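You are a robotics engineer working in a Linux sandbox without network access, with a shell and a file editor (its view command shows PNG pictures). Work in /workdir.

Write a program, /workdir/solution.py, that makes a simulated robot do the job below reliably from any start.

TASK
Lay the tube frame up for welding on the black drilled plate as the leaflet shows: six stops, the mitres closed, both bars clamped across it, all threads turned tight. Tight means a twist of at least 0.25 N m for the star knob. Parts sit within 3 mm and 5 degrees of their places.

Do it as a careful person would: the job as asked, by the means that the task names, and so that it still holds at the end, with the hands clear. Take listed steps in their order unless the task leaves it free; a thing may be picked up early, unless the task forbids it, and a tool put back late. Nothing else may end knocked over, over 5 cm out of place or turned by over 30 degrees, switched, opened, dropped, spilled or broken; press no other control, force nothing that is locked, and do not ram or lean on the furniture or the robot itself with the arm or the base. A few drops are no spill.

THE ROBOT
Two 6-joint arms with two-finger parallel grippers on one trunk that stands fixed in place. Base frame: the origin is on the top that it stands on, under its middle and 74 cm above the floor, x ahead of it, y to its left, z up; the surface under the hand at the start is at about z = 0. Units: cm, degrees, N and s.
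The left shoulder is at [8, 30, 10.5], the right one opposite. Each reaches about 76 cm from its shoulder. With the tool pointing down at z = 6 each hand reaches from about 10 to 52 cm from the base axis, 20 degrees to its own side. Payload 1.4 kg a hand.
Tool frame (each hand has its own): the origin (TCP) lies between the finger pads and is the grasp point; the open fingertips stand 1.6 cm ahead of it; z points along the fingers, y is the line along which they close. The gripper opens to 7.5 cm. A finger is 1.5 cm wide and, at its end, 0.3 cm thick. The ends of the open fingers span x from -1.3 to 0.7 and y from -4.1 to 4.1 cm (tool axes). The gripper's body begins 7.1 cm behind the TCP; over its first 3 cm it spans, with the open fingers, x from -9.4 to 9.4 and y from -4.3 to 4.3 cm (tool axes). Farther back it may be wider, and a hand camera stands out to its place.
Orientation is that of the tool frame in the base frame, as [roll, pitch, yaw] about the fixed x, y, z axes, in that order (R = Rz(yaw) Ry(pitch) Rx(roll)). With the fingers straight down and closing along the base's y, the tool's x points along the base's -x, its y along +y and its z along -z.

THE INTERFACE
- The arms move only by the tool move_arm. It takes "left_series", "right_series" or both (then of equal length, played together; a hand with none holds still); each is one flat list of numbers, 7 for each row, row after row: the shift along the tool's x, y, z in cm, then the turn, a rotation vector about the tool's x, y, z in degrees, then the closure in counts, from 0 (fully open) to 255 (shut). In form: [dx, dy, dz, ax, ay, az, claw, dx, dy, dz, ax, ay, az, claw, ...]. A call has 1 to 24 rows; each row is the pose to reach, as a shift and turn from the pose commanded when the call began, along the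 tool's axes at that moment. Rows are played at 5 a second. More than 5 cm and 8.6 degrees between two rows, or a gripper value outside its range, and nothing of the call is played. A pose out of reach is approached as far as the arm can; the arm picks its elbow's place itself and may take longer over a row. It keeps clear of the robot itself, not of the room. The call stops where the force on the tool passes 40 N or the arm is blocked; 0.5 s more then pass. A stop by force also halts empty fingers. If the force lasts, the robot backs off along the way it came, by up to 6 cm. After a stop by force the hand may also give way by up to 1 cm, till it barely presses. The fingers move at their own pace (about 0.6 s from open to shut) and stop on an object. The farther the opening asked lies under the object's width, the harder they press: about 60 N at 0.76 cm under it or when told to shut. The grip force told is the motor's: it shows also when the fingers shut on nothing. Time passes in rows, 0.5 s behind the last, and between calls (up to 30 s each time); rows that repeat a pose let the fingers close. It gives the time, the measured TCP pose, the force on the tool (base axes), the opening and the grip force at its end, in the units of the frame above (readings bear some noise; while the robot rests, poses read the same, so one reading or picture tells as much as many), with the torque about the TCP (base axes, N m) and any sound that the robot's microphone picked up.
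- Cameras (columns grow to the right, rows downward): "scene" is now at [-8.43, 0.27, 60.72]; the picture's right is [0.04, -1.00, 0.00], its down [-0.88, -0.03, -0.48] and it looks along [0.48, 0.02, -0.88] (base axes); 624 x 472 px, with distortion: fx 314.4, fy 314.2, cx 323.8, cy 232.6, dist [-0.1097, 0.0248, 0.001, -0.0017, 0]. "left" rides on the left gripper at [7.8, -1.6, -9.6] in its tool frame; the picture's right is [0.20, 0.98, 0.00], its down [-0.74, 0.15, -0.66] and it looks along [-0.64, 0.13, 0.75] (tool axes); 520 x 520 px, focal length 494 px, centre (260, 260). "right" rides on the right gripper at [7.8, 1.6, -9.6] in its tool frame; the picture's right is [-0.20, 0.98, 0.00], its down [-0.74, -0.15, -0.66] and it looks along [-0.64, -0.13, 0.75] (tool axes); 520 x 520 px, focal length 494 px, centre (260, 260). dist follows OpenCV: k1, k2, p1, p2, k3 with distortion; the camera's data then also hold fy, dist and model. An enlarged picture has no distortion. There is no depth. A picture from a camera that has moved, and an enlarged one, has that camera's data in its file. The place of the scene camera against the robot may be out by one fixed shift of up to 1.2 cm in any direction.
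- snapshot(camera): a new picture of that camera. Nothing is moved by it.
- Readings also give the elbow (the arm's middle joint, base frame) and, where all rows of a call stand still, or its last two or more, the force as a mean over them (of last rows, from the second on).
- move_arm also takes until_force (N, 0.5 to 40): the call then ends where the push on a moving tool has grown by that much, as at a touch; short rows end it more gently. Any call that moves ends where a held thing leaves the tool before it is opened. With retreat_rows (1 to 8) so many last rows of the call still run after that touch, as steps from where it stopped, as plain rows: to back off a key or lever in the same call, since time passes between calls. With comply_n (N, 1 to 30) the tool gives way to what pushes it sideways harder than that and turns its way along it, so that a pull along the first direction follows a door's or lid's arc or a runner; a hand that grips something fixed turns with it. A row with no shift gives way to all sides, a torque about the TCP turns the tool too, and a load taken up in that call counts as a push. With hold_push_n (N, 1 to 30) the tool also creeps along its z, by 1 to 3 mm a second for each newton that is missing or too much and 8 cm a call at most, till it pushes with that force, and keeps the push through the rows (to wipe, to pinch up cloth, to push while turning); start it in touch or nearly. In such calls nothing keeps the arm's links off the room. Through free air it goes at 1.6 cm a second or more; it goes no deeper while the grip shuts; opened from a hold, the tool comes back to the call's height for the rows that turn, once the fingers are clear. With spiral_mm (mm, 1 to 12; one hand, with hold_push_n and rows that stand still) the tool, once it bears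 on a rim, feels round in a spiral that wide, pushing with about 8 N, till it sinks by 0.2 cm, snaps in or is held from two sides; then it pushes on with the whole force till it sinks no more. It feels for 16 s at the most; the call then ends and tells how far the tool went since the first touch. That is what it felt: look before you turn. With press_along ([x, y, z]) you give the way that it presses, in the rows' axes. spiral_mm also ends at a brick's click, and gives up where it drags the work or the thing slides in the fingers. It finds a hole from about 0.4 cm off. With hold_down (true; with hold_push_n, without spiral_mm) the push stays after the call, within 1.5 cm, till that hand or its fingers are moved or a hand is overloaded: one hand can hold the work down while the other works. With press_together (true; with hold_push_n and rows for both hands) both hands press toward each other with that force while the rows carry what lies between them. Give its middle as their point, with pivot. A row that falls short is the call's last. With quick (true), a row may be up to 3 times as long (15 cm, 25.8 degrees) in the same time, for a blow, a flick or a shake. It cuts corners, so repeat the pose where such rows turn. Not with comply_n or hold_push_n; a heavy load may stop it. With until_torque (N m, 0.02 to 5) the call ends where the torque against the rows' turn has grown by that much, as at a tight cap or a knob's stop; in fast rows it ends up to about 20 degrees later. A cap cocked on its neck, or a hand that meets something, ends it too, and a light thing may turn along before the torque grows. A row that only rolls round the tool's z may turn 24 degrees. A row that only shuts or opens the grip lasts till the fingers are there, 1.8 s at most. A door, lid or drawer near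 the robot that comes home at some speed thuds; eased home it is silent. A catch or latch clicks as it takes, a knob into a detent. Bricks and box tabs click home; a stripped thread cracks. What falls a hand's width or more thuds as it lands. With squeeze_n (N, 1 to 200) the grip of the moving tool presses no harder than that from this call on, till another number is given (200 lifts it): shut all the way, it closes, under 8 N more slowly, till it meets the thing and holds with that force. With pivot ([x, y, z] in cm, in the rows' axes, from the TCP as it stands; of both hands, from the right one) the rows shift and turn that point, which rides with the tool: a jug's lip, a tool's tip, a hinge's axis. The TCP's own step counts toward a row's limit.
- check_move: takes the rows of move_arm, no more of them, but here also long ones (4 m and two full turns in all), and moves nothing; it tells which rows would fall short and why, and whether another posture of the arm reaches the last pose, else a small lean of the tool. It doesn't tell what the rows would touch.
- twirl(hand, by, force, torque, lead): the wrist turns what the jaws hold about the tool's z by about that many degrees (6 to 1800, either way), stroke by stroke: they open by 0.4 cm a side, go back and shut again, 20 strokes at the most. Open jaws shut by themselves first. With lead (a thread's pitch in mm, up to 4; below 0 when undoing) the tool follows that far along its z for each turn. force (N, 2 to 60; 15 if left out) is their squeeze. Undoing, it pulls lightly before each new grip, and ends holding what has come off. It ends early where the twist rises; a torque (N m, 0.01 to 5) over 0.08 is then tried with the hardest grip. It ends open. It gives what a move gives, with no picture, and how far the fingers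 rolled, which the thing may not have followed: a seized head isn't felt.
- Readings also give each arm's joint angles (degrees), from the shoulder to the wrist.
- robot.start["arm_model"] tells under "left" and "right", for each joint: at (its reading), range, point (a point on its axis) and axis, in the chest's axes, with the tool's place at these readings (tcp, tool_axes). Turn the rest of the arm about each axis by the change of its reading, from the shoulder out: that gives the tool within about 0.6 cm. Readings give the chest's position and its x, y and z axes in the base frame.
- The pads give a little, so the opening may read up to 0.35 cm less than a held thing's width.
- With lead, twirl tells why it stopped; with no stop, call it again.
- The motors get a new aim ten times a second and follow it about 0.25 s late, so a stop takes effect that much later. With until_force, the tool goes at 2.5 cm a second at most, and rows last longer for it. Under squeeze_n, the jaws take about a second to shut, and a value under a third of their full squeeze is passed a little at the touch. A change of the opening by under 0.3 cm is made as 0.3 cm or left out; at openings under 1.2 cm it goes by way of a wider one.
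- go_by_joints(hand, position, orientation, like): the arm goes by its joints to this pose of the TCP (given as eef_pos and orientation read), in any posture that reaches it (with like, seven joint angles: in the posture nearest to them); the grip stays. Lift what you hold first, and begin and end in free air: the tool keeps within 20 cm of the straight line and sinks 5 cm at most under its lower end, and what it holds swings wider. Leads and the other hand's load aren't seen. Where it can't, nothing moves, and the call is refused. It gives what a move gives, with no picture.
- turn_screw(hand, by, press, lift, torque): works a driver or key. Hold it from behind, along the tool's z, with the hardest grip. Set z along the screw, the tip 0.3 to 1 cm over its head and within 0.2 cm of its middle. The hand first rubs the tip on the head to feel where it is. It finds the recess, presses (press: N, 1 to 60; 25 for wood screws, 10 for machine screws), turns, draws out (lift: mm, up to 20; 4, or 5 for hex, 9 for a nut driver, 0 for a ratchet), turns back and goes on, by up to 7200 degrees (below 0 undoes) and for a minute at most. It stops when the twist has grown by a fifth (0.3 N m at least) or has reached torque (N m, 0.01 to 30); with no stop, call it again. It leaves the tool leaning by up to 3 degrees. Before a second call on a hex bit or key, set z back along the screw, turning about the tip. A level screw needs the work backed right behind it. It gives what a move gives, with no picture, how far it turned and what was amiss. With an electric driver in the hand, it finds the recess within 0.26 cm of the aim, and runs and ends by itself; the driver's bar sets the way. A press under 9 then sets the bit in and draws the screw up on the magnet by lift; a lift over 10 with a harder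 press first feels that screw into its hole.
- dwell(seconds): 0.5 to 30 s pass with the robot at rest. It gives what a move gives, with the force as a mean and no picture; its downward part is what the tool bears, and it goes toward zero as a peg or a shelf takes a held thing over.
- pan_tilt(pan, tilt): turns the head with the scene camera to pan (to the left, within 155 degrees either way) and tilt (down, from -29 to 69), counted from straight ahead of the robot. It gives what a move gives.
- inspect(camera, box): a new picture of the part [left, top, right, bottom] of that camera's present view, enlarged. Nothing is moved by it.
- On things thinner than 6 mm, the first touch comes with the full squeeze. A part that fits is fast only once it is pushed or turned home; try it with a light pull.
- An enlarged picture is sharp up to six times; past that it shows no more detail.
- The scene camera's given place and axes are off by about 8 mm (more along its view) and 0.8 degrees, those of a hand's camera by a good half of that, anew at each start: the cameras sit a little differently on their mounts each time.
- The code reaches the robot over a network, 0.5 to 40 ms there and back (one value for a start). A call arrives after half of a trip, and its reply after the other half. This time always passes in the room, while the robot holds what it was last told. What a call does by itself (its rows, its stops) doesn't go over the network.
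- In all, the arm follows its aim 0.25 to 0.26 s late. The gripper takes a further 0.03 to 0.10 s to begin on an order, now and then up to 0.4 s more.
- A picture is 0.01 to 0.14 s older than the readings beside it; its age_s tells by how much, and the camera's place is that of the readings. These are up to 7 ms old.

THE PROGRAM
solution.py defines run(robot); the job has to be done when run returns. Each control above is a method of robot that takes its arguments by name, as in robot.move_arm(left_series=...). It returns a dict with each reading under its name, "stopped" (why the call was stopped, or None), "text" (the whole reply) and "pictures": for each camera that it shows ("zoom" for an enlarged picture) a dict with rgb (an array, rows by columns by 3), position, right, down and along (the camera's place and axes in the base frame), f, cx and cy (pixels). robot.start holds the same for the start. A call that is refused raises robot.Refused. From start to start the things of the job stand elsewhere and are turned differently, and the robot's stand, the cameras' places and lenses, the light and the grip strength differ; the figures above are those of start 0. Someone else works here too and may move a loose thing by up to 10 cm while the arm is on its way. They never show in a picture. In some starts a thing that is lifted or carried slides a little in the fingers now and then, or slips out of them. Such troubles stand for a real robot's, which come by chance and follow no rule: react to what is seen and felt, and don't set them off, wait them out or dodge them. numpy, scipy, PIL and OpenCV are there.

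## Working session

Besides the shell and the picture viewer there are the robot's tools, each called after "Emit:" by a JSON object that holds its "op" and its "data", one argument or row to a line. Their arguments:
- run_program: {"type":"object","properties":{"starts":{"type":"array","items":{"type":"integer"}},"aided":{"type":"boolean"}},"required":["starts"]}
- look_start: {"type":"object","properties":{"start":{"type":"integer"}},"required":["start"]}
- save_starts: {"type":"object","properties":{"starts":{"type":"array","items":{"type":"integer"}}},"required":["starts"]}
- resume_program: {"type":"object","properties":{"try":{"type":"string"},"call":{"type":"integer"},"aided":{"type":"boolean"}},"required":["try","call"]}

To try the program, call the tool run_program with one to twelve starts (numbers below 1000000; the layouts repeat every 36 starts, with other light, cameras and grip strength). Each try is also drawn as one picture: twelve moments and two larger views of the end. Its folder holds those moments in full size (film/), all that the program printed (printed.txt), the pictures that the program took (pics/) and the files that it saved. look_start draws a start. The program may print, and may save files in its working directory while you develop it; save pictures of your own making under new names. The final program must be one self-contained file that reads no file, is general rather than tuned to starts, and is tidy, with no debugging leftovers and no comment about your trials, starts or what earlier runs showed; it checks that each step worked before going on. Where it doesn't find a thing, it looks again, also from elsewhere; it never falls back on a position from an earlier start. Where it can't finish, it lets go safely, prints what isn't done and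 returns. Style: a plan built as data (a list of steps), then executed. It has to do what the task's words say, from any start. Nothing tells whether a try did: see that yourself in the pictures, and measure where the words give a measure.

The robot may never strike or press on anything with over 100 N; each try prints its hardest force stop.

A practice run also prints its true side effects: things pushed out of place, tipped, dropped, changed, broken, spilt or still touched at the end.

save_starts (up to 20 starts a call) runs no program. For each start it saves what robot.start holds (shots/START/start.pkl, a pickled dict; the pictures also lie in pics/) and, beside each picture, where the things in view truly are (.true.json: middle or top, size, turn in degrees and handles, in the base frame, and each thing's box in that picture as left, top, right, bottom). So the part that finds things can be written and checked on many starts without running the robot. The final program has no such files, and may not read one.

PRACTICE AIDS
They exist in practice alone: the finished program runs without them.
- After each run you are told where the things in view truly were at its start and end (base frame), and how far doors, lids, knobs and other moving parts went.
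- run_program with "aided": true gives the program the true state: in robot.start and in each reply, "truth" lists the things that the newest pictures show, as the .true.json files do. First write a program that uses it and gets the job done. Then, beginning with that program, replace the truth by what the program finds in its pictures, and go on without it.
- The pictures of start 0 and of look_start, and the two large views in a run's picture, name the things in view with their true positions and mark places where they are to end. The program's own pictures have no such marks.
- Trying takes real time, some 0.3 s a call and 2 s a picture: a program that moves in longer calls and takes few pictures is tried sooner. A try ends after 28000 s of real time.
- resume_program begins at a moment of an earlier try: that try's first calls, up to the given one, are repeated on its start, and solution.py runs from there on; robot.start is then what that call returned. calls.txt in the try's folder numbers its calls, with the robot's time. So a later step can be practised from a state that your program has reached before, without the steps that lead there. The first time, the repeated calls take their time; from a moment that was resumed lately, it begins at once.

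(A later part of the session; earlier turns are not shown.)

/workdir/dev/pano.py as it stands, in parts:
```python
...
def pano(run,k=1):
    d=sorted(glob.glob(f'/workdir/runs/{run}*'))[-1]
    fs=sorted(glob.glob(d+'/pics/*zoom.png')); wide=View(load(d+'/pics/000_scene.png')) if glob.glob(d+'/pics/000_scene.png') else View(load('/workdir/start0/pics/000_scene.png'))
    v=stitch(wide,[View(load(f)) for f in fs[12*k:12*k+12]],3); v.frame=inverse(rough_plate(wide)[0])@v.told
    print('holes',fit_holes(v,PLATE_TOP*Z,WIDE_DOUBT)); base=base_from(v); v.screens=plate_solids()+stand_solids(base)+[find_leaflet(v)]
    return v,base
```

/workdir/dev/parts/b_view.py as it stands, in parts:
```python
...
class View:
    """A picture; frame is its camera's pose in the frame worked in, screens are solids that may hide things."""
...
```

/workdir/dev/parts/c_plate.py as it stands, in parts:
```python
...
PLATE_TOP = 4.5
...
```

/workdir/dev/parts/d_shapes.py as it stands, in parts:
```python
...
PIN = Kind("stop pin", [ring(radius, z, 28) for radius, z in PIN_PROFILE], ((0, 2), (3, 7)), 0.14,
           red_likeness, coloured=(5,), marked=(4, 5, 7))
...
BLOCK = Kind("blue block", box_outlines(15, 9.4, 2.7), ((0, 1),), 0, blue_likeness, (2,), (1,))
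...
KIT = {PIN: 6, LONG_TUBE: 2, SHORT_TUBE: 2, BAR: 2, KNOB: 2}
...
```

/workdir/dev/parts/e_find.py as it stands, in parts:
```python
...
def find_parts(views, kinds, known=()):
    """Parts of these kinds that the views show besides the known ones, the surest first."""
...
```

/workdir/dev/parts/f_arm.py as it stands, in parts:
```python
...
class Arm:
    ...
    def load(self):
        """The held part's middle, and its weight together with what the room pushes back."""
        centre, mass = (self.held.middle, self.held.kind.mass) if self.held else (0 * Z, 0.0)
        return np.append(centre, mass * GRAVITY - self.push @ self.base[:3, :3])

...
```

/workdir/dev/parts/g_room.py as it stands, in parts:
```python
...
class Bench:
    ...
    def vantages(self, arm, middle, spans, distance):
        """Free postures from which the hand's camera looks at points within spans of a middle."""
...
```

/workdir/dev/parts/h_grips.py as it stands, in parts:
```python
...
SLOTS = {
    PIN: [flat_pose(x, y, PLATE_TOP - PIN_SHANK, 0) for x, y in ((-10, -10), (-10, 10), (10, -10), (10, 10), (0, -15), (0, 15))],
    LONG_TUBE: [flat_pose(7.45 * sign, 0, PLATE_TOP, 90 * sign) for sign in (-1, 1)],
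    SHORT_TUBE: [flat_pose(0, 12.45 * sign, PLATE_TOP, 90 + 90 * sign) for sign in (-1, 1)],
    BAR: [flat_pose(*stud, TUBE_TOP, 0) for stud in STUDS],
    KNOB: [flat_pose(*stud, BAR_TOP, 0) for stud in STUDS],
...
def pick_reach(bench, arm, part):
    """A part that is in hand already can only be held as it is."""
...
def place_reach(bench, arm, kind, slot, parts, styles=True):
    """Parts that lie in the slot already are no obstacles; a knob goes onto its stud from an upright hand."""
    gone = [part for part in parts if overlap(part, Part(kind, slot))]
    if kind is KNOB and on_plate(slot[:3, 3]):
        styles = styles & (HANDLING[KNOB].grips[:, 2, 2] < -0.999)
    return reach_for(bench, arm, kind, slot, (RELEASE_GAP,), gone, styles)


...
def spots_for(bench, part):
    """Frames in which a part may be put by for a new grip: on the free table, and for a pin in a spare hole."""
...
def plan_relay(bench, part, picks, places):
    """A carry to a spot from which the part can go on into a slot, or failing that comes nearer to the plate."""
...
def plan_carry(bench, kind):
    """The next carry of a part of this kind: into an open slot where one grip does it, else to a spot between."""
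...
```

```bash
cd /workdir/dev/parts; cat i_skills.py
```

```text
# ---------------------------------------------------------------- picking up


def motion(kind, old, new):
    """The least motion that takes a part from one frame to another; a round part keeps its spin."""
    if kind.oblong:
        return new @ inverse(old)
    return pose(new[:3, 3], turn_onto(old[:3, 2], new[:3, 2])) @ pose(-old[:3, 3])


def hover(bench, arm, tool, heights, back=0.0):
    """Travels to the first of these heights over a pose that the arm reaches; back draws the hand away from it too."""
    away = way_out(tool) - back * tool[:3, 2] * (1, 1, 0) * (tool[2, 0] < 0)
    postures = arm.joints_near(np.array([shifted(tool, height * away) for height in heights]))
    able = joint_room(postures) > 0
    if not able.any():
        raise Setback(f"the {arm.side} hand cannot get over its aim")
    bench.travel(arm, postures[able.argmax()])


def rise(arm, height, stride=1.0):
    """Lifts the hand straight off, as far toward that height as the arm reaches."""
    tool = arm.tool
    goals = np.array([shifted(tool, way_out(tool) * height * share) for share in np.linspace(1, 0.1, 10)])
    arm.slide(goals[(joint_room(arm.joints_near(goals)) > 0).argmax()], stride)


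def refit(part, views, window=0.0):
    """A resting part fitted anew from near where it is believed to be."""
    trial = slide_part(part, views[0], window) if window else part
    tip = 0.2 if part.tilt < 3 else 4.0
    spin = 0.1 if part.kind is PIN and part.tilt < 60 else 10 if part.kind is KNOB else 3
    return fit_part(trial, views, (0.4, 0.4, 0.08, tip, tip, spin), pose(trial.middle))


def refind(bench, arm, part, window):
    """Looks at a loose part from the hand and gives the motion by which its place has been put right."""
    view = arm.look(bench.solids([part]))
    found = max((refit(part, [view], size) for size in {0.0, window}), key=lambda trial: trial.merit)
    trace("refind", found, view, found.frame[:3, 3] - part.frame[:3, 3])
    if found.seen < 0.15:
        return np.eye(4)
    if found.merit < 0.35 or norm(found.middle - part.middle) > 1.5:
        bench.phantoms.append(part)
        raise Setback(f"a {part.kind.name} is not where it was")
    change, part.frame = motion(part.kind, part.frame, found.frame), found.frame
    return change


def centred(part, tool):
    """The part in the tool's frame, once the shut pads have squared it."""
    frame = inverse(tool) @ part.frame
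    axis = frame[:3, 1] * np.sign(frame[1, 1]) if part.kind.oblong else unit(Y - frame[:3, 2] * frame[1, 2])
    frame = pose(rotation=turn_onto(axis, Y)) @ frame
    return Part(part.kind, shifted(frame, -Y * frame[1, 3]))


def holds(arm, kind):
    return -0.6 < arm.opening - HANDLING[kind].width < 0.35


def check_grip(arm, kind):
    if not holds(arm, kind):
        raise Setback(f"the {arm.side} hand does not hold the {kind.name}")


def grip(bench, carry):
    """Takes hold of a part where it lies."""
    arm, part, grasp = carry.arm, carry.part, carry.grasp
    bench.use(arm)
    arm.set_fingers(carry.opening)
    bench.failures.append(grasp)
    hover(bench, arm, grasp, (7, 6, HOVER), back=1.0)
    grasp = refind(bench, arm, part, 1.5) @ grasp
    hover(bench, arm, grasp, (HOVER, HOVER - 0.7))
    up = way_out(grasp)
    top = apply(part.frame, part.kind.skin)
    top = top[np.linalg.norm((top - grasp[:3, 3])[:, :2], axis=1) < 4]
    entry = min(((top - grasp[:3, 3]) @ up).max() + FINGER_TIP + 0.3, HOVER - RUN_UP)
    for _ in range(3):
        arm.stroke(shifted(grasp, entry * up), up, [grasp])
        grasp = refind(bench, arm, part, 0.0) @ grasp
        miss = step_of(inverse(arm.tool) @ grasp)
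        trace("miss", miss)
        if (np.abs(miss[:3]) < (0.6 if part.kind.oblong else 0.25, 0.25, 0.35)).all():
            break
        if abs(miss[2]) < 0.5:
            arm.take_up(grasp)
        rise(arm, entry)
    else:
        raise Setback(f"the fingers do not get round the {part.kind.name}")
    held = centred(part, arm.tool)
    arm.set_fingers(0.0, 5)
    trace("grip", arm.opening, arm.reply[arm.side + "_grasp_force"])
    check_grip(arm, part.kind)
    arm.held, carry.grasp, bench.carry = held, grasp, carry
    bench.loose = [other for other in bench.loose if other is not part]
    bench.placed = {key: other for key, other in bench.placed.items() if other is not part}
    bench.failures.pop()


def inspect_load(arm, view):
    """Finds anew how the part sits in the fingers; gives it as it hangs in the room."""
    check_grip(arm, arm.held.kind)
    tool = view.frame @ inverse(arm.camera) @ arm.tool
    part = Part(arm.held.kind, tool @ arm.held.frame)
    if part.kind is KNOB:
        trials = [Part(KNOB, part.frame @ hinge(2, spin)) for spin in (0, 17, 34)]
    else:
        trials = [part, slide_part(part, view, 1.0, tool[:3, 0])]
    spread = (0.25, 0.06, 0.25, 0.6, 4, 8 if part.kind is KNOB else 0.6)
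    found = max((fit_part(trial, [view], spread, tool) for trial in trials), key=lambda trial: trial.support)
    trace("load", found, view, step_of(inverse(tool) @ found.frame @ inverse(arm.held.frame)))
    if found.support > 0.45:
        arm.held = Part(part.kind, inverse(tool) @ found.frame)
    return Part(part.kind, tool @ arm.held.frame)


def end_views(bench, part):
    """Enlarged scene pictures of both ends of a tube or a bar."""
    views = [bench.head.zoom(apply(part.frame, part.kind.middle + sign * (part.kind.size[0] / 2 - 3) * X), 7) for sign in (-1, 1)]
    for view in views:
        view.screens = bench.solids([part]) + bench.arm_solids()
    return views


# ---------------------------------------------------------------- putting down


def aim_at(bench, arm, slot):
    """Looks at the plate and the held part, and gives the tool pose that has the part in the slot."""
    view = bench.sight_plate(arm)
    trace("holes", view.holes, step_of(inverse(arm.camera) @ view.frame))
    part = inspect_load(arm, view)
    if part.kind is LONG_TUBE and on_plate(slot[:3, 3]):
        views = end_views(bench, part)
        found = fit_part(part, views, (0.4, 0.05, 0.05, 0.1, 0.2, 0.2), part.frame, (0.6, 0.3, 0.15, 0.08))
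        trace("ends", found, *views, found.ends, step_of(inverse(part.frame) @ found.frame))
        if found.ends > 0.6:
            along = pose(X * (inverse(part.frame) @ found.frame)[0, 3])
            part.frame, arm.held.frame = part.frame @ along, arm.held.frame @ along
    return motion(part.kind, part.frame, slot) @ arm.tool


def height_over(arm, goal):
    return arm.tool[2, 3] - goal[2, 3]


def off(slot, along=0.0, inward=0.0, height=0.0, dip=0.0):
    """The motion that takes a part out of its slot by so much, its +x end dipped by so many degrees."""
    return nudge_about(slot, np.array([along, inward, height, 0, dip, 0]))


def approach(bench, arm, slot, route):
    """Takes the held part along a route of offsets from its slot, once its aim holds at the first of them."""
    goal = aim_at(bench, arm, slot)
    up = (route[0] - route[1]) @ slot[:, 3]
    up = up[:3] / up[2]
    for _ in range(3):
        arm.stroke(route[0] @ goal, up)
        arm.take_up(route[0] @ goal)
        goal = aim_at(bench, arm, slot)
        miss = (arm.tool - route[0] @ goal)[:3, 3]
        trace("aim", miss, arm.trim)
        if norm(miss * (1, 1, 0.6)) < 0.2:
            break
    arm.stroke(route[0] @ goal, up, [offset @ goal for offset in route[1:]], 0.25)
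    trace("enter", (arm.tool - route[-1] @ goal)[:3, 3], arm.reply[arm.side + "_force"])
    return goal


def circle(arm, middle, radii):
    """Goes once round a pose, level, at radii that grow from the first to the second."""
    steps = ring(1, 0, 12) * np.linspace(*radii, 12)[:, None]
    arm.follow(arm.joints_at(np.array([shifted(middle, step) for step in steps])))


def press(arm, goal, way, most):
    """Pushes ever harder toward a pose, till the tool is there or the push has grown to most."""
    for force in np.arange(0, most + 0.1, 0.3):
        arm.push = force * way
        arm.follow(arm.joints_at(goal[None]))
        trace("push", force, (arm.tool - goal)[:3, 3], step_of(inverse(goal) @ arm.tool)[3:])
        if (arm.tool - goal)[:3, 3] @ way > -0.03:
            break


def touch_down(arm, goal):
    """Lowers the held part till it bears on what is under it, with a wiggle where it binds."""
    for _ in range(3):
        arm.slide(shifted(goal, -0.3 * Z), 0.4)
        trace("down", (arm.tool - goal)[:3, 3], arm.reply[arm.side + "_force"])
        if height_over(arm, goal) < 0.35:
            return
        circle(arm, shifted(goal, -0.7 * Z), (0.3, 0.5))
    raise Setback(f"the {arm.held.kind.name} sticks on its way down")


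def feel_in(bench, arm, slot, level):
    """Lowers the held part into or onto a round mate that it meets at that height, spiralling on the rim if need be."""
    for attempt in range(4):
        inside = off(slot, height=level - 1.2)
        goal = approach(bench, arm, slot, [off(slot, height=level + 0.4), inside])
        rim = min(height_over(arm, goal), level + 0.2)
        radii = np.linspace(0.1, 0.7 + 0.1 * attempt, 7)
        for span in zip(radii, radii[1:]):
            if height_over(arm, goal) < level - 0.65 or height_over(arm, goal) < rim - 0.3:
                return touch_down(arm, goal)
            circle(arm, shifted(goal, (rim - 0.55) * Z), span)
            trace("feel", (arm.tool - goal)[:3, 3], arm.reply[arm.side + "_force"])
        rise(arm, 1.5)
    raise Setback(f"the {arm.held.kind.name} does not go into its place")


def settle(bench, arm, slot, goal, within):
    """Sets the held beam down over again till its miss along, across and in heading is within these."""
    bias, level = np.zeros(6), np.array([1, 1, 0, 0, 0, 1])
    for _ in range(4):
        aim = nudge_about(slot, bias) @ goal
        arm.stroke(off(slot, height=0.1) @ aim, Z, [off(slot, height=-0.25) @ aim], 0.3)
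        goal = aim_at(bench, arm, slot)
        miss = step_of(inverse(slot) @ arm.tool @ inverse(goal) @ slot)
        trace("settle", miss)
        if (np.abs(miss[level > 0]) < within).all():
            break
        bias -= 0.6 * miss * level
    if height_over(arm, goal) > 0.5:
        raise Setback(f"something lies under the {arm.held.kind.name}")
    return goal


def work_in(arm, slot, goal):
    """Slides the held short tube to a pose with a dying sway, by which it finds the middle between two mitres."""
    bias = np.zeros(2)
    for sway in np.linspace(0.25, 0.0, 7):
        arm.follow(arm.joints_near(np.array([off(slot, bias[0] + sway * way, bias[1], -0.1) @ goal for way in (1, 1, -1, -1, 0)])))
        miss = ((goal - arm.tool)[:3, 3] @ slot[:3, :3])[:2]
        trace("work", miss, bias)
        if norm(miss) < 0.05:
            break
        bias += np.clip(miss * (0.4, 0.9), -0.15, 0.15)


def put_by(bench, carry):
    """Sets a part down on the table."""
    arm = carry.arm
    goal = aim_at(bench, arm, carry.slot)
    arm.stroke(shifted(goal, 2.5 * Z), Z, [shifted(goal, -0.3 * Z)])
    if height_over(arm, goal) > 0.6:
        raise Setback(f"something is in the way of the {arm.held.kind.name}")


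def seat_stop(bench, carry):
    feel_in(bench, carry.arm, carry.slot, PIN_SHANK)


def lay_long_tube(bench, carry):
    arm, slot = carry.arm, carry.slot
    inside = off(slot, inward=0.2, height=STOP_HEIGHT - 1.2)
    goal = approach(bench, arm, slot, [off(slot, inward=0.35, height=STOP_HEIGHT + 0.4), inside])
    if height_over(arm, inside @ goal) > 0.7:
        raise Setback("the long tube does not go down between the stops")
    true_long_tube(bench, arm, slot, goal)


def true_long_tube(bench, arm, slot, goal):
    """Midway between the plate's ends, and out against the stops."""
    goal = settle(bench, arm, slot, goal, (0.08, 0.3, 1.5))
    press(arm, off(slot, inward=-0.2, height=-0.15) @ goal, -slot[:3, 1], 1.5)


def lay_short_tube(bench, carry):
    """Against its stop with one end dipped, along to that mitre, the other end down, and in till the mitres close."""
    arm, slot = carry.arm, carry.slot
    rooms = {end: joint_room(arm.joints_at(off(slot, height=3.5, dip=DIP * end) @ carry.release)) for end in (-1, 1)}
    end = max(rooms, key=rooms.get)
    route = [off(slot, along * end, inward, height, DIP * end)
             for along, inward, height in ((-0.5, 0.3, 3.7), (-0.5, 0.15, 2.85), (-0.4, -0.35, 2.55), (0.35, -0.35, 2.5))]
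    for force in (0.6, 2.4, 4.2):
        goal = approach(bench, arm, slot, route)
        press(arm, off(slot, 0.45 * end, -0.35, 2.5, DIP * end) @ goal, end * slot[:3, 0], force)
        arm.push = np.minimum(1, 0.6 / (norm(arm.push) + 1e-6)) * arm.push
        arm.follow(arm.line([route[-1] @ goal, *(off(slot, 0.45 * end, -0.35, height) @ goal for height in (1.4, 0.5))], 0.3))
        arm.push = np.zeros(3)
        trace("level", (arm.tool - goal)[:3, 3], step_of(inverse(goal) @ arm.tool)[3:], arm.reply[arm.side + "_force"])
        if height_over(arm, goal) < 1.25:
            break
        rise(arm, 2.5)
    else:
        raise Setback("the short tube does not go down between its stop and the mitres")
    touch_down(arm, off(slot, inward=-0.1) @ goal)
    work_in(arm, slot, off(slot, inward=0.16) @ aim_at(bench, arm, slot))


def lay_bar(bench, carry):
    feel_in(bench, carry.arm, carry.slot, STUD_TOP - TUBE_TOP)


def true_bar(bench, arm, slot, goal):
    settle(bench, arm, slot, goal, (0.2, 0.2, 1.5))


def start_knob(bench, carry):
    """Sets the knob on its stud and turns it on, till it stays there against a light pull."""
    arm, slot = carry.arm, carry.slot
    for _ in range(3):
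        goal = approach(bench, arm, slot, [off(slot, height=1.5), off(slot, height=0.5)])
        tools = nudge_about(slot, 0.6 * np.eye(6)[2]) @ slot @ hinge(2, np.arange(25) * -WINDING_STEP) @ inverse(slot) @ goal
        path = arm.joints_at(tools)
        path = path[np.minimum.accumulate(joint_room(path)) > 2]
        if len(path) < 10:
            raise Setback(f"the {arm.side} hand has no room to turn the star knob")
        arm.follow(path[1:], until_torque=WINDING_TORQUE)
        before = arm.tool
        arm.slide(shifted(before, 0.9 * Z), 0.3)
        trace("pull", len(path), height_over(arm, before), (before - goal)[:3, 3], arm.reply[arm.side + "_force"])
        if height_over(arm, before) < 0.5:
            arm.slide(before, 0.3)
            return
        rise(arm, 1.5)
        hover(bench, arm, carry.release, (HOVER,))
    raise Setback("the star knob does not take the thread")


SETTERS = {PIN: seat_stop, LONG_TUBE: lay_long_tube, SHORT_TUBE: lay_short_tube, BAR: lay_bar, KNOB: start_knob}


def let_go(bench, arm):
    """Opens the fingers and draws them off; gives the part as it is believed to lie."""
    part = Part(arm.held.kind, arm.tool @ arm.held.frame)
    arm.held = bench.carry = None
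    bench.loose.append(part)
    arm.relax()
    arm.set_fingers(HANDLING[part.kind].width + 2 * RELEASE_GAP)
    rise(arm, 6.0, 0.7)
    return part


def offset_from(part, slot):
    """Shifts and turns of a part from its slot, in the slot's axes."""
    step = step_of(inverse(slot) @ motion(part.kind, slot, part.frame) @ slot)
    return np.append(step[:3], wrap(step[3:], 180 if part.kind is BAR else 360))


def measure(part, slot, views):
    """The part fitted as one that has gone into its slot: a beam lies level there, a round part stands on its axis."""
    along, across, height, _, _, yaw = offset_from(part, slot)
    if part.kind.oblong:
        trials, spread = [slot @ flat_pose(along, across, 0, yaw)], (0.3, 0.3, 0.02, 0.1, 0.1, 2)
    else:
        spins = (0, 17, 34) if part.kind is KNOB else (0,)
        trials = [slot @ flat_pose(0, 0, level, spin) for level in (0, max(height, 0.4)) for spin in spins]
        spread = (0.05, 0.05, 0.4, 0.5, 0.5, 10 if part.kind is KNOB else 0.1)
    return max((fit_part(Part(part.kind, frame), views, spread) for frame in trials), key=lambda found: found.support)


def is_seated(part, slot):
    """Whether a part has gone into its slot, if perhaps askew."""
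    offset = np.abs(offset_from(part, slot))
    limits = (0.9, 0.9, 0.3, 4, 4, 12) if part.kind.oblong else (0.3, 0.3, 1.4 if part.kind is KNOB else 0.35, 5, 5, 180)
    return part.support > 0.45 and (offset < limits).all()


def leave_in(bench, arm, number):
    """Lets go of a part in its slot and checks that it lies there."""
    part = let_go(bench, arm)
    slot = SLOTS[part.kind][number]
    views = [bench.sight_plate(arm, without=[part])] + (end_views(bench, part) if part.kind.oblong else [])
    found = measure(part, slot, views)
    trace("measure", found, *views, offset_from(found, slot))
    if not is_seated(found, slot):
        raise Setback(f"the {part.kind.name} does not lie where it was put")
    bench.loose.remove(part)
    bench.placed[part.kind, number] = found


def deliver(bench, carry):
    """Takes the held part to where a carry ends, and leaves it there."""
    arm = carry.arm
    bench.failures.append(carry.release)
    hover(bench, arm, carry.release, (6, HOVER))
    (SETTERS[carry.part.kind] if on_plate(carry.slot[:3, 3]) else put_by)(bench, carry)
    bench.failures.pop()
    if carry.number is None:
        let_go(bench, arm).frame = carry.slot
    else:
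        leave_in(bench, arm, carry.number)


def regrip(bench, kind, number):
    """Takes hold of a part that lies in its slot; gives the arm."""
    part = bench.placed[kind, number]
    reaches = {arm: pick_reach(bench, arm, part) for arm in bench.arms.values()}
    carry = min((carry_of(arm, part, reach, reach) for arm, reach in reaches.items()), key=lambda carry: carry.cost)
    if np.isinf(carry.cost):
        raise Setback(f"the {kind.name} cannot be gripped where it lies")
    grip(bench, carry)
    return carry.arm


# ---------------------------------------------------------------- tightening

WINDING_STEP = 7.2
WINDING_HEIGHT = BAR_TOP + 3.1
WINDING_OPENING = 6.5
WINDING_TORQUE = 0.3
TIGHT_TORQUE = 0.55


def winding_tools(bench, arm, stud):
    """The longest run of poses, half a turn at most, in which the upright hand turns clockwise over a stud."""
    tools = np.array([tool_pose((*stud, WINDING_HEIGHT), -yaw) for yaw in np.arange(0, 720, WINDING_STEP)])
    path = arm.joints_at(tools)
    able = joint_room(path) > 2
    if able.any():
        able[able] = arm.clearances(path[able], bench.fixtures[-3:]).min(1) > 1.0
    entries = np.isfinite(strain(arm, tools, 1.0))
    runs = [run[able[run]] for run in np.split(np.arange(len(tools)), np.flatnonzero(~able))]
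    run = max((run[np.maximum.accumulate(entries[run])] for run in runs), key=len)
    return tools[run[:25]]


def holds_twist(arm, tools):
    """Turns on in small steps till the soft wrist trails by as much as the wanted twist bends it."""
    for angle in np.arange(2.5, min(45, WINDING_STEP * len(tools)), 2.5):
        goal = tools[0] @ hinge(2, angle)
        arm.follow(arm.joints_at(goal[None]))
        twist = step_of(inverse(arm.tool) @ goal)[5] / SOFTNESS[5]
        trace("twist", angle, twist, arm.reply[arm.side + "_moment"][2])
        if twist > TIGHT_TORQUE and arm.reply[arm.side + "_moment"][2] > TIGHT_TORQUE:
            return True
    return False


def tighten(bench, number):
    """Winds a started knob down, stroke by stroke, till it is tight."""
    knob = bench.placed[KNOB, number]
    runs = {arm: winding_tools(bench, arm, STUDS[number]) for arm in bench.arms.values()}
    arm = max(runs, key=lambda arm: (len(runs[arm]), -norm(apply(bench.base, arm_foot(arm.side))[:2] - STUDS[number])))
    tools = runs[arm]
    if len(tools) < 5:
        raise Setback("no hand has room to turn the star knob")
    bench.use(arm)
    arm.set_fingers(WINDING_OPENING)
    hover(bench, arm, tools[0], (HOVER,))
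    bench.sight_plate(arm)
    arm.stroke(shifted(tools[0], 2.0 * Z), Z, [tools[0]])
    path, stiff = arm.joints_at(tools), False
    for _ in range(math.ceil(10 * 360 / WINDING_STEP / len(path))):
        arm.set_fingers(0.0, 3)
        check_grip(arm, KNOB)
        if stiff and holds_twist(arm, tools):
            bench.tight.add(number)
            break
        stiff = not stiff and not arm.follow(path[1:], until_torque=WINDING_TORQUE)
        trace("wind", len(path), stiff, arm.tool[:3, 3], arm.reply[arm.side + "_moment"][2])
        arm.set_fingers(WINDING_OPENING, 2)
        arm.follow(path[:np.abs(path - arm.q).sum(1).argmin() + 1:3][::-1], quick=True)
    arm.relax()
    arm.set_fingers(WINDING_OPENING)
    rise(arm, 6.0, 0.7)
    if number not in bench.tight:
        bench.loose.append(bench.placed.pop((KNOB, number)))
        raise Setback("the star knob turns without getting tight")
    knob.frame = SLOTS[KNOB][number]
```

```bash
cd /workdir/dev; cat mock.py plantest.py util.py lib.py pano.py tr.py ed.py; ls /workdir/runs | tail -20; df -h /workdir | tail -1
```

```text
from lib import *
import lib
class Fake:
    """kinematic stand-in without pictures"""
    class Refused(Exception): pass
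    def __init__(s,start):
        s.start=start; s.r={k:v for k,v in start.items()}; s.T={side:pose(start[side+'_eef_pos'],Rotation.from_euler('xyz',start[side+'_orientation'],degrees=True).as_matrix()) for side in SIDES}; s.rows=0
    def out(s,side):
        s.r=dict(s.r); s.r[side+'_eef_pos']=s.T[side][:3,3].tolist(); s.r[side+'_orientation']=Rotation.from_matrix(s.T[side][:3,:3]).as_euler('xyz',degrees=True).tolist(); q=joints_for(side,s.T[side]); g=SIDES[side]; s.r[side+'_joint angles']=[-g*q[0],q[1],0,q[2],q[3],90+g*q[4],g*q[5]]; s.r['stopped']=None; return s.r
    def go_by_joints(s,hand,position,orientation): return s.out(hand)
    def move_arm(s,left_series=None,right_series=None,**kw):
        side='left' if left_series else 'right'; rows=np.reshape(left_series or right_series,(-1,7)); assert len(rows)<=24; s.rows+=len(rows)
        P=[np.eye(4)]+[nudge(r) for r in rows]
        for a,b in zip(P,P[1:]):
            d,an=gap(a,b); assert d<5 and an<8.6,(d,an)
        s.T[side]=s.T[side]@P[-1]; s.r[side+'_opening']=7.5*(1-rows[-1,6]/255); return s.out(side)
import sys,time; sys.path.insert(0,'/workdir/dev')
from lib import *
from mock import Fake
K={'stop pin':PIN,'star knob':KNOB,'long mitred tube':LONG_TUBE,'short mitred tube':SHORT_TUBE,'orange clamp bar':BAR}
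SL={PIN:[flat_pose(x,y,2.2,0) for x,y in ((-10,-10),(-10,10),(10,-10),(10,10),(0,-15),(0,15))],LONG_TUBE:[flat_pose(7.45*s,0,4.4,90*s) for s in (-1,1)],SHORT_TUBE:[flat_pose(0,12.45*s,4.4,90+90*s) for s in (-1,1)],BAR:[flat_pose(0,5*s,6.9,0) for s in (-1,1)],KNOB:[flat_pose(0,5*s,8.3,0) for s in (-1,1)]}
def bench_for(s):
    st=pickle.load(open(f'/workdir/shots/{s}/start.pkl','rb')); rb=Fake(st); v=View(st['pictures']['scene']); P,_=rough_plate(v); v.frame=inverse(P)@v.told; fit_holes(v,4.4*Z,WIDE_DOUBT)
    b=Bench.__new__(Bench); b.robot=rb; b.base=base_from(v); b.placed={}; b.arms={side:Arm(rb,side,b.base) for side in SIDES}
    b.fixtures=plate_solids()+stand_solids(b.base)+[find_leaflet(v)]; b.loose=[Part(BLOCK,flat_pose(-4.5,-26.4,0,0))]; seen=[]
    for cam in ('scene','left','right'):
        for t in json.load(open(f'/workdir/shots/{s}/pics/000_{cam}.true.json'))['things']:
            if t['name'] in K and t['centre'] not in seen:
                seen.append(t['centre']); k=K[t['name']]; F=flat_pose(*t['centre'][:2],0,t['yaw']+90*(k is BAR))
                if k is PIN and t['tilt']>60: F=flat_pose(*t['centre'][:2],1.2,t['yaw'])@hinge(1,90)@pose((0,0,-2.7))
                b.loose.append(Part(k,b.base@F))
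    for a in b.arms.values(): a.q=PARKED*(SIDES[a.side],1,1,1,1,1)
    return b
if __name__=='__main__':
  for s in map(int,sys.argv[1:]):
    b=bench_for(s); t0=time.time(); print('start',s,'plate',inverse(b.base)[:2,3].round(0))
    for k,slots in SL.items():
        parts=[p for p in b.loose if p.kind is k]; line=f' {k.name[:6]}'
        pl={side:[place_reach(b,a,Part(k,S),S) for S in slots] for side,a in b.arms.items()}
        line+=' slots '+' '.join('/'.join(f"{min(99,(pl[side][i].cost+HANDLING[k].costs).min()):.0f}".replace('99','-') for side in SIDES) for i in range(len(slots)))+' parts '
        for p in parts:
            pk={side:pick_reach(b,a,p) for side,a in b.arms.items()}
            line+='/'.join(f"{min(99,(pk[side].cost+HANDLING[k].costs).min()):.0f}".replace('99','-') for side in SIDES)+':'+''.join('y' if min(carry_of(b.arms[side],p,pk[side],pl[side][i]).cost for side in SIDES)<99 else '.' for i,S in enumerate(slots))+' '
        print(line)
        b.loose=[p for p in b.loose if p.kind is not k]
        for i,S in enumerate(slots): b.placed[k.name,i]=Part(k,S)
    print(round(time.time()-t0))
import numpy as np, json, cv2, pickle, glob
from PIL import Image
np.set_printoptions(precision=3,suppress=True,linewidth=170)
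def load(p):
    p=p[:-4] if p.endswith('.png') else p
    d=json.load(open(p+'.json')); d={k:(np.array(v) if isinstance(v,list) else v) for k,v in d.items()}
    d['rgb']=np.array(Image.open(p+'.png').convert('RGB')); return d
def save(a,p='/tmp/m.png',s=1):
    im=Image.fromarray(np.clip(a,0,255).astype(np.uint8))
    if s!=1: im=im.resize((int(im.width*s),int(im.height*s)),Image.BICUBIC)
    im.save(p)
def tile(ims,cols):
    h=max(i.shape[0] for i in ims);w=max(i.shape[1] for i in ims)
    M=np.zeros((h*((len(ims)+cols-1)//cols),w*cols,3),np.uint8)
    for k,i in enumerate(ims):
        if i.ndim==2:i=np.dstack([i]*3)
        M[h*(k//cols):h*(k//cols)+i.shape[0],w*(k%cols):w*(k%cols)+i.shape[1]]=np.clip(i,0,255)
    return M
def gridview(v,frame,half,z,den=60,gamma=0.7):
    import lib
    g=lib.level_grid((-half[0],-half[1]),half,z,den); im=lib.sample(v.rgb.astype(np.float32),v.project(lib.apply(frame,g)))
    im=(255*(im/255)**gamma).astype(np.uint8).copy()
    for x in np.arange(-int(half[0]),half[0],0.5):
        for y in np.arange(-int(half[1]),half[1],0.5):
            cv2.circle(im,(int((y+half[1])*den),int((x+half[0])*den)),2 if (x%1==0 and y%1==0) else 1,(0,255,0) if x==0 or y==0 else (0,0,255),-1)
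    return im
def overlay(part,v,size=260,half=None,draw=True,g=0.8):
    import lib
    s=v.scale_at(part.middle); h=half or max(part.kind.size)*0.62+0.3; z=size/(2*h*s); c=v.project(part.middle)
    M=np.array([[z,0,size/2-z*c[0]],[0,z,size/2-z*c[1]]]); im=cv2.warpAffine(v.rgb,M,(size,size),flags=cv2.INTER_CUBIC); im=(255*(im/255)**g).astype(np.uint8)
    if draw:
        _,px,n,_=lib.visible_edges(part,v)
        for p in px*z+M[:,2]: cv2.circle(im,(int(p[0]*16),int(p[1]*16)),10,(0,255,0),-1,cv2.LINE_AA,4)
        cv2.putText(im,f'{part.support:.2f} {part.colour:.2f} {part.seen:.2f}',(3,14),0,0.45,(255,255,0),1)
    return im
def plot(series,w=520,h=260,title='',lines=True):
    im=np.full((h,w,3),255,np.uint8); xs=np.concatenate([np.asarray(s[0],float) for s in series]); ys=np.concatenate([np.asarray(s[1],float) for s in series])
    x0,x1,y0,y1=xs.min(),xs.max()+1e-9,ys.min(),ys.max()+1e-9
    f=lambda x,y:(int(10+(x-x0)/(x1-x0)*(w-20)),int(h-10-(y-y0)/(y1-y0)*(h-30)))
    cv2.line(im,f(x0,0),f(x1,0),(200,200,200)); cv2.line(im,f(0,y0),f(0,y1),(200,200,200))
    for (x,y),c in zip(series,[(200,0,0),(0,0,220),(0,150,0),(0,0,0)]):
        P=[f(a,b) for a,b in zip(x,y)]
        for p in P: cv2.circle(im,p,2,c,-1)
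        if lines:
            for p,q in zip(P,P[1:]): cv2.line(im,p,q,c,1,cv2.LINE_AA)
    cv2.putText(im,f'{title} x {x0:.2f}..{x1:.2f} y {y0:.2f}..{y1:.2f}',(5,14),0,0.45,(0,0,0),1); return im
import glob
for _f in sorted(glob.glob('/workdir/dev/parts/*.py')):
    exec(compile(open(_f).read(),_f,'exec'))
from util import *
from util import *
from lib import *
def pano(run,k=1):
    d=sorted(glob.glob(f'/workdir/runs/{run}*'))[-1]
    fs=sorted(glob.glob(d+'/pics/*zoom.png')); wide=View(load(d+'/pics/000_scene.png')) if glob.glob(d+'/pics/000_scene.png') else View(load('/workdir/start0/pics/000_scene.png'))
    v=stitch(wide,[View(load(f)) for f in fs[12*k:12*k+12]],3); v.frame=inverse(rough_plate(wide)[0])@v.told
    print('holes',fit_holes(v,PLATE_TOP*Z,WIDE_DOUBT)); base=base_from(v); v.screens=plate_solids()+stand_solids(base)+[find_leaflet(v)]
    return v,base
import sys,glob; from util import *
d=sorted(glob.glob(f'/workdir/runs/{sys.argv[1]}*'))[-1]; fs=sorted(glob.glob(d+'/tr/*.jpg'))
if len(sys.argv)>2:
    ids=[]
    for a in sys.argv[2:]:
        a=a.split('-'); ids+=range(int(a[0]),int(a[-1])+1)
    fs=[f for f in fs if int(f[-7:-4]) in ids]
save(tile([np.array(Image.open(f)) for f in fs[:24]],min(len(fs),4 if len(fs)<=8 else 6)))
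def sub(path,old,new,cnt=1):
    path='/workdir/dev/'+path; s=open(path).read(); assert s.count(old)>=1,(path,old[:60]); open(path,'w').write(s.replace(old,new) if cnt==0 else s.replace(old,new,cnt))
def cut(path,a,b,new):
    path='/workdir/dev/'+path; s=open(path).read(); i=s.index(a); j=s.index(b,i) if b else len(s); open(path,'w').write(s[:i]+new+s[j:])
020_start0
021_start0
022_start0
023_start0
024_start0
025_start0
026_start0
027_start0
028_start0
028_start1
028_start10
028_start14
028_start2
028_start3
028_start4
028_start5
028_start6
028_start7
028_start8
028_start9
/dev/vda        252G  3.8G   78G   5% /
```

```bash
cd /workdir/dev; cat > ck.py <<'EOF'
from lib import *
import lib,sys
sys.modules.setdefault('__main__')
class _R:
    class Refused(Exception): pass
    n=0
def trace(*a): pass
def checkpoint(*a): pass
lib.trace=trace; lib.checkpoint=checkpoint
def _vset(s,d):
    s.__dict__.update(d)
    if not isinstance(getattr(View,'colour',None),property) and not hasattr(View,'colour'):
        s.colour=cv2.GaussianBlur(s.rgb.astype(np.float32),(0,0),0.8); s.grey=s.colour.mean(2); s.shade=np.log(s.colour+25)
View.__setstate__=_vset
def ck(run,n=None):
    d=sorted(glob.glob(f'/workdir/runs/{run}*'))[-1] if not glob.glob(f'/workdir/runs/{run}') else f'/workdir/runs/{run}'
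    ns=sorted(int(f.split('_')[-1][:-4]) for f in glob.glob(d+'/ck_*.pkl')); n=max(x for x in ns if n is None or x<=n)
    objs={k:v for k,v in vars(lib).items()}; objs['robot']=_R()
    class U(pickle.Unpickler):
        def persistent_load(s,k): return objs[k]
    return U(open(f'{d}/ck_{n}.pkl','rb')).load()
EOF
cat > /tmp/mem.py <<'EOF'
import sys; sys.path.insert(0,'/workdir/dev')
import resource,time,tracemalloc
from ck import *
from pano import pano
print('base',resource.getrusage(0).ru_maxrss/1e3)
tracemalloc.start()
def m(name,f):
    tracemalloc.reset_peak(); t=time.process_time(); r=f(); print(name,[round(x/1e6) for x in tracemalloc.get_traced_memory()],round(time.process_time()-t,1),resource.getrusage(0).ru_maxrss/1e3); return r
v,base=m('pano',lambda:pano('028_start0',0)); print(v.rgb.shape)
m('find',lambda:find_parts([v],list(KIT)+[BLOCK]))
b=ck('028_start0',130); a=b.arms['left']
m('vant',lambda:b.vantages(a,PLATE_TOP*Z,(7,12),27))
m('plan',lambda:plan_carry(b,PIN))
p=[p for p in b.loose if p.kind is PIN][0]
m('spots',lambda:spots_for(b,p))
picks={a:pick_reach(b,a,p) for a in b.arms.values()}; places={(a,n):place_reach(b,a,PIN,SLOTS[PIN][n],[p]) for a in b.arms.values() for n in range(2)}
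m('relay',lambda:plan_relay(b,p,picks,places))
EOF
python3 /tmp/mem.py; cat /workdir/runs/028_start0/cks.txt | cut -c1-170
```

```text
base 100.252
holes 33
pano [118, 285] 3.3 393.496
(1603, 2358, 3)
find [118, 224] 20.3 393.496
vant [127, 403] 2.3 589.464
plan [128, 753] 19.9 945.02
spots [128, 135] 0.1 945.02
relay [128, 666] 24.3 945.02
31 step 1 next 344s cpu 45 [('insp', 24, 34, 0), ('go_b', 2, 10, 0), ('move', 5, 15, 92)]
55 step 2 next 417s cpu 53 [('insp', 24, 34, 0), ('go_b', 2, 10, 0), ('move', 20, 63, 292), ('snap', 9, 13, 0)]
82 step 3 next 506s cpu 63 [('insp', 24, 34, 0), ('go_b', 2, 10, 0), ('move', 38, 120, 603), ('snap', 18, 27, 0)]
82 step 4 next 506s cpu 63 [('insp', 24, 34, 0), ('go_b', 2, 10, 0), ('move', 38, 120, 603), ('snap', 18, 27, 0)]
102 stop pin 588s cpu 82 [('insp', 24, 34, 0), ('go_b', 2, 10, 0), ('move', 53, 155, 714), ('snap', 23, 32, 0)]
120 stop pin 639s cpu 94 [('insp', 24, 34, 0), ('go_b', 2, 10, 0), ('move', 66, 186, 828), ('snap', 28, 37, 0)]
139 stop pin 691s cpu 103 [('insp', 24, 34, 0), ('go_b', 2, 10, 0), ('move', 80, 222, 941), ('snap', 33, 42, 0)]
160 stop pin 737s cpu 112 [('insp', 24, 34, 0), ('go_b', 2, 10, 0), ('move', 95, 253, 1040), ('snap', 39, 49, 0)]
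189 stop pin 809s cpu 121 [('insp', 24, 34, 0), ('go_b', 2, 10, 0), ('move', 117, 308, 1272), ('snap', 46, 56, 0)]
210 stop pin 850s cpu 124 [('insp', 24, 34, 0), ('go_b', 2, 10, 0), ('move', 132, 339, 1386), ('snap', 52, 62, 0)]
210 step 5 next 850s cpu 124 [('insp', 24, 34, 0), ('go_b', 2, 10, 0), ('move', 132, 339, 1386), ('snap', 52, 62, 0)]
253 long tube 934s cpu 131 [('insp', 36, 51, 0), ('go_b', 2, 10, 0), ('move', 155, 388, 1519), ('snap', 60, 71, 0)]
269 long tube 967s cpu 134 [('insp', 36, 51, 0), ('go_b', 2, 10, 0), ('move', 168, 414, 1612), ('snap', 63, 75, 0)]
316 long tube 1055s cpu 140 [('insp', 50, 69, 0), ('go_b', 2, 10, 0), ('move', 192, 466, 1790), ('snap', 72, 85, 0)]
316 step 6 next 1055s cpu 140 [('insp', 50, 69, 0), ('go_b', 2, 10, 0), ('move', 192, 466, 1790), ('snap', 72, 85, 0)]
316 step 7 next 1055s cpu 140 [('insp', 50, 69, 0), ('go_b', 2, 10, 0), ('move', 192, 466, 1790), ('snap', 72, 85, 0)]
343 short tube 1100s cpu 143 [('insp', 52, 71, 0), ('go_b', 2, 10, 0), ('move', 211, 501, 1911), ('snap', 78, 91, 0)]
376 short tube 1163s cpu 146 [('insp', 54, 73, 0), ('go_b', 2, 10, 0), ('move', 236, 552, 2059), ('snap', 84, 96, 0)]
376 step 8 next 1163s cpu 146 [('insp', 54, 73, 0), ('go_b', 2, 10, 0), ('move', 236, 552, 2059), ('snap', 84, 96, 0)]
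396 mitres 1189s cpu 147 [('insp', 70, 87, 0), ('go_b', 2, 10, 0), ('move', 240, 563, 2123), ('snap', 84, 96, 0)]
396 step 9 next 1189s cpu 147 [('insp', 70, 87, 0), ('go_b', 2, 10, 0), ('move', 240, 563, 2123), ('snap', 84, 96, 0)]
419 clamp bar 1233s cpu 151 [('insp', 72, 90, 0), ('go_b', 2, 10, 0), ('move', 256, 597, 2263), ('snap', 89, 100, 0)]
439 clamp bar 1271s cpu 154 [('insp', 74, 93, 0), ('go_b', 2, 10, 0), ('move', 269, 624, 2363), ('snap', 94, 105, 0)]
439 step 10 next 1271s cpu 154 [('insp', 74, 93, 0), ('go_b', 2, 10, 0), ('move', 269, 624, 2363), ('snap', 94, 105, 0)]
439 step 11 next 1271s cpu 154 [('insp', 74, 93, 0), ('go_b', 2, 10, 0), ('move', 269, 624, 2363), ('snap', 94, 105, 0)]
461 star knob 1321s cpu 155 [('insp', 74, 93, 0), ('go_b', 2, 10, 0), ('move', 286, 666, 2502), ('snap', 99, 111, 0)]
478 star knob 1367s cpu 165 [('insp', 74, 93, 0), ('go_b', 2, 10, 0), ('move', 300, 699, 2601), ('snap', 102, 115, 0)]
505 star knob 1427s cpu 169 [('insp', 74, 93, 0), ('go_b', 2, 10, 0), ('move', 322, 750, 2837), ('snap', 107, 120, 0)]
505 step 12 next 1427s cpu 169 [('insp', 74, 93, 0), ('go_b', 2, 10, 0), ('move', 322, 750, 2837), ('snap', 107, 120, 0)]
505 step 13 next 1427s cpu 169 [('insp', 74, 93, 0), ('go_b', 2, 10, 0), ('move', 322, 750, 2837), ('snap', 107, 120, 0)]
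528 step 14 next 1459s cpu 170 [('insp', 94, 114, 0), ('go_b', 2, 10, 0), ('move', 325, 759, 2894), ('snap', 107, 120, 0)]
```

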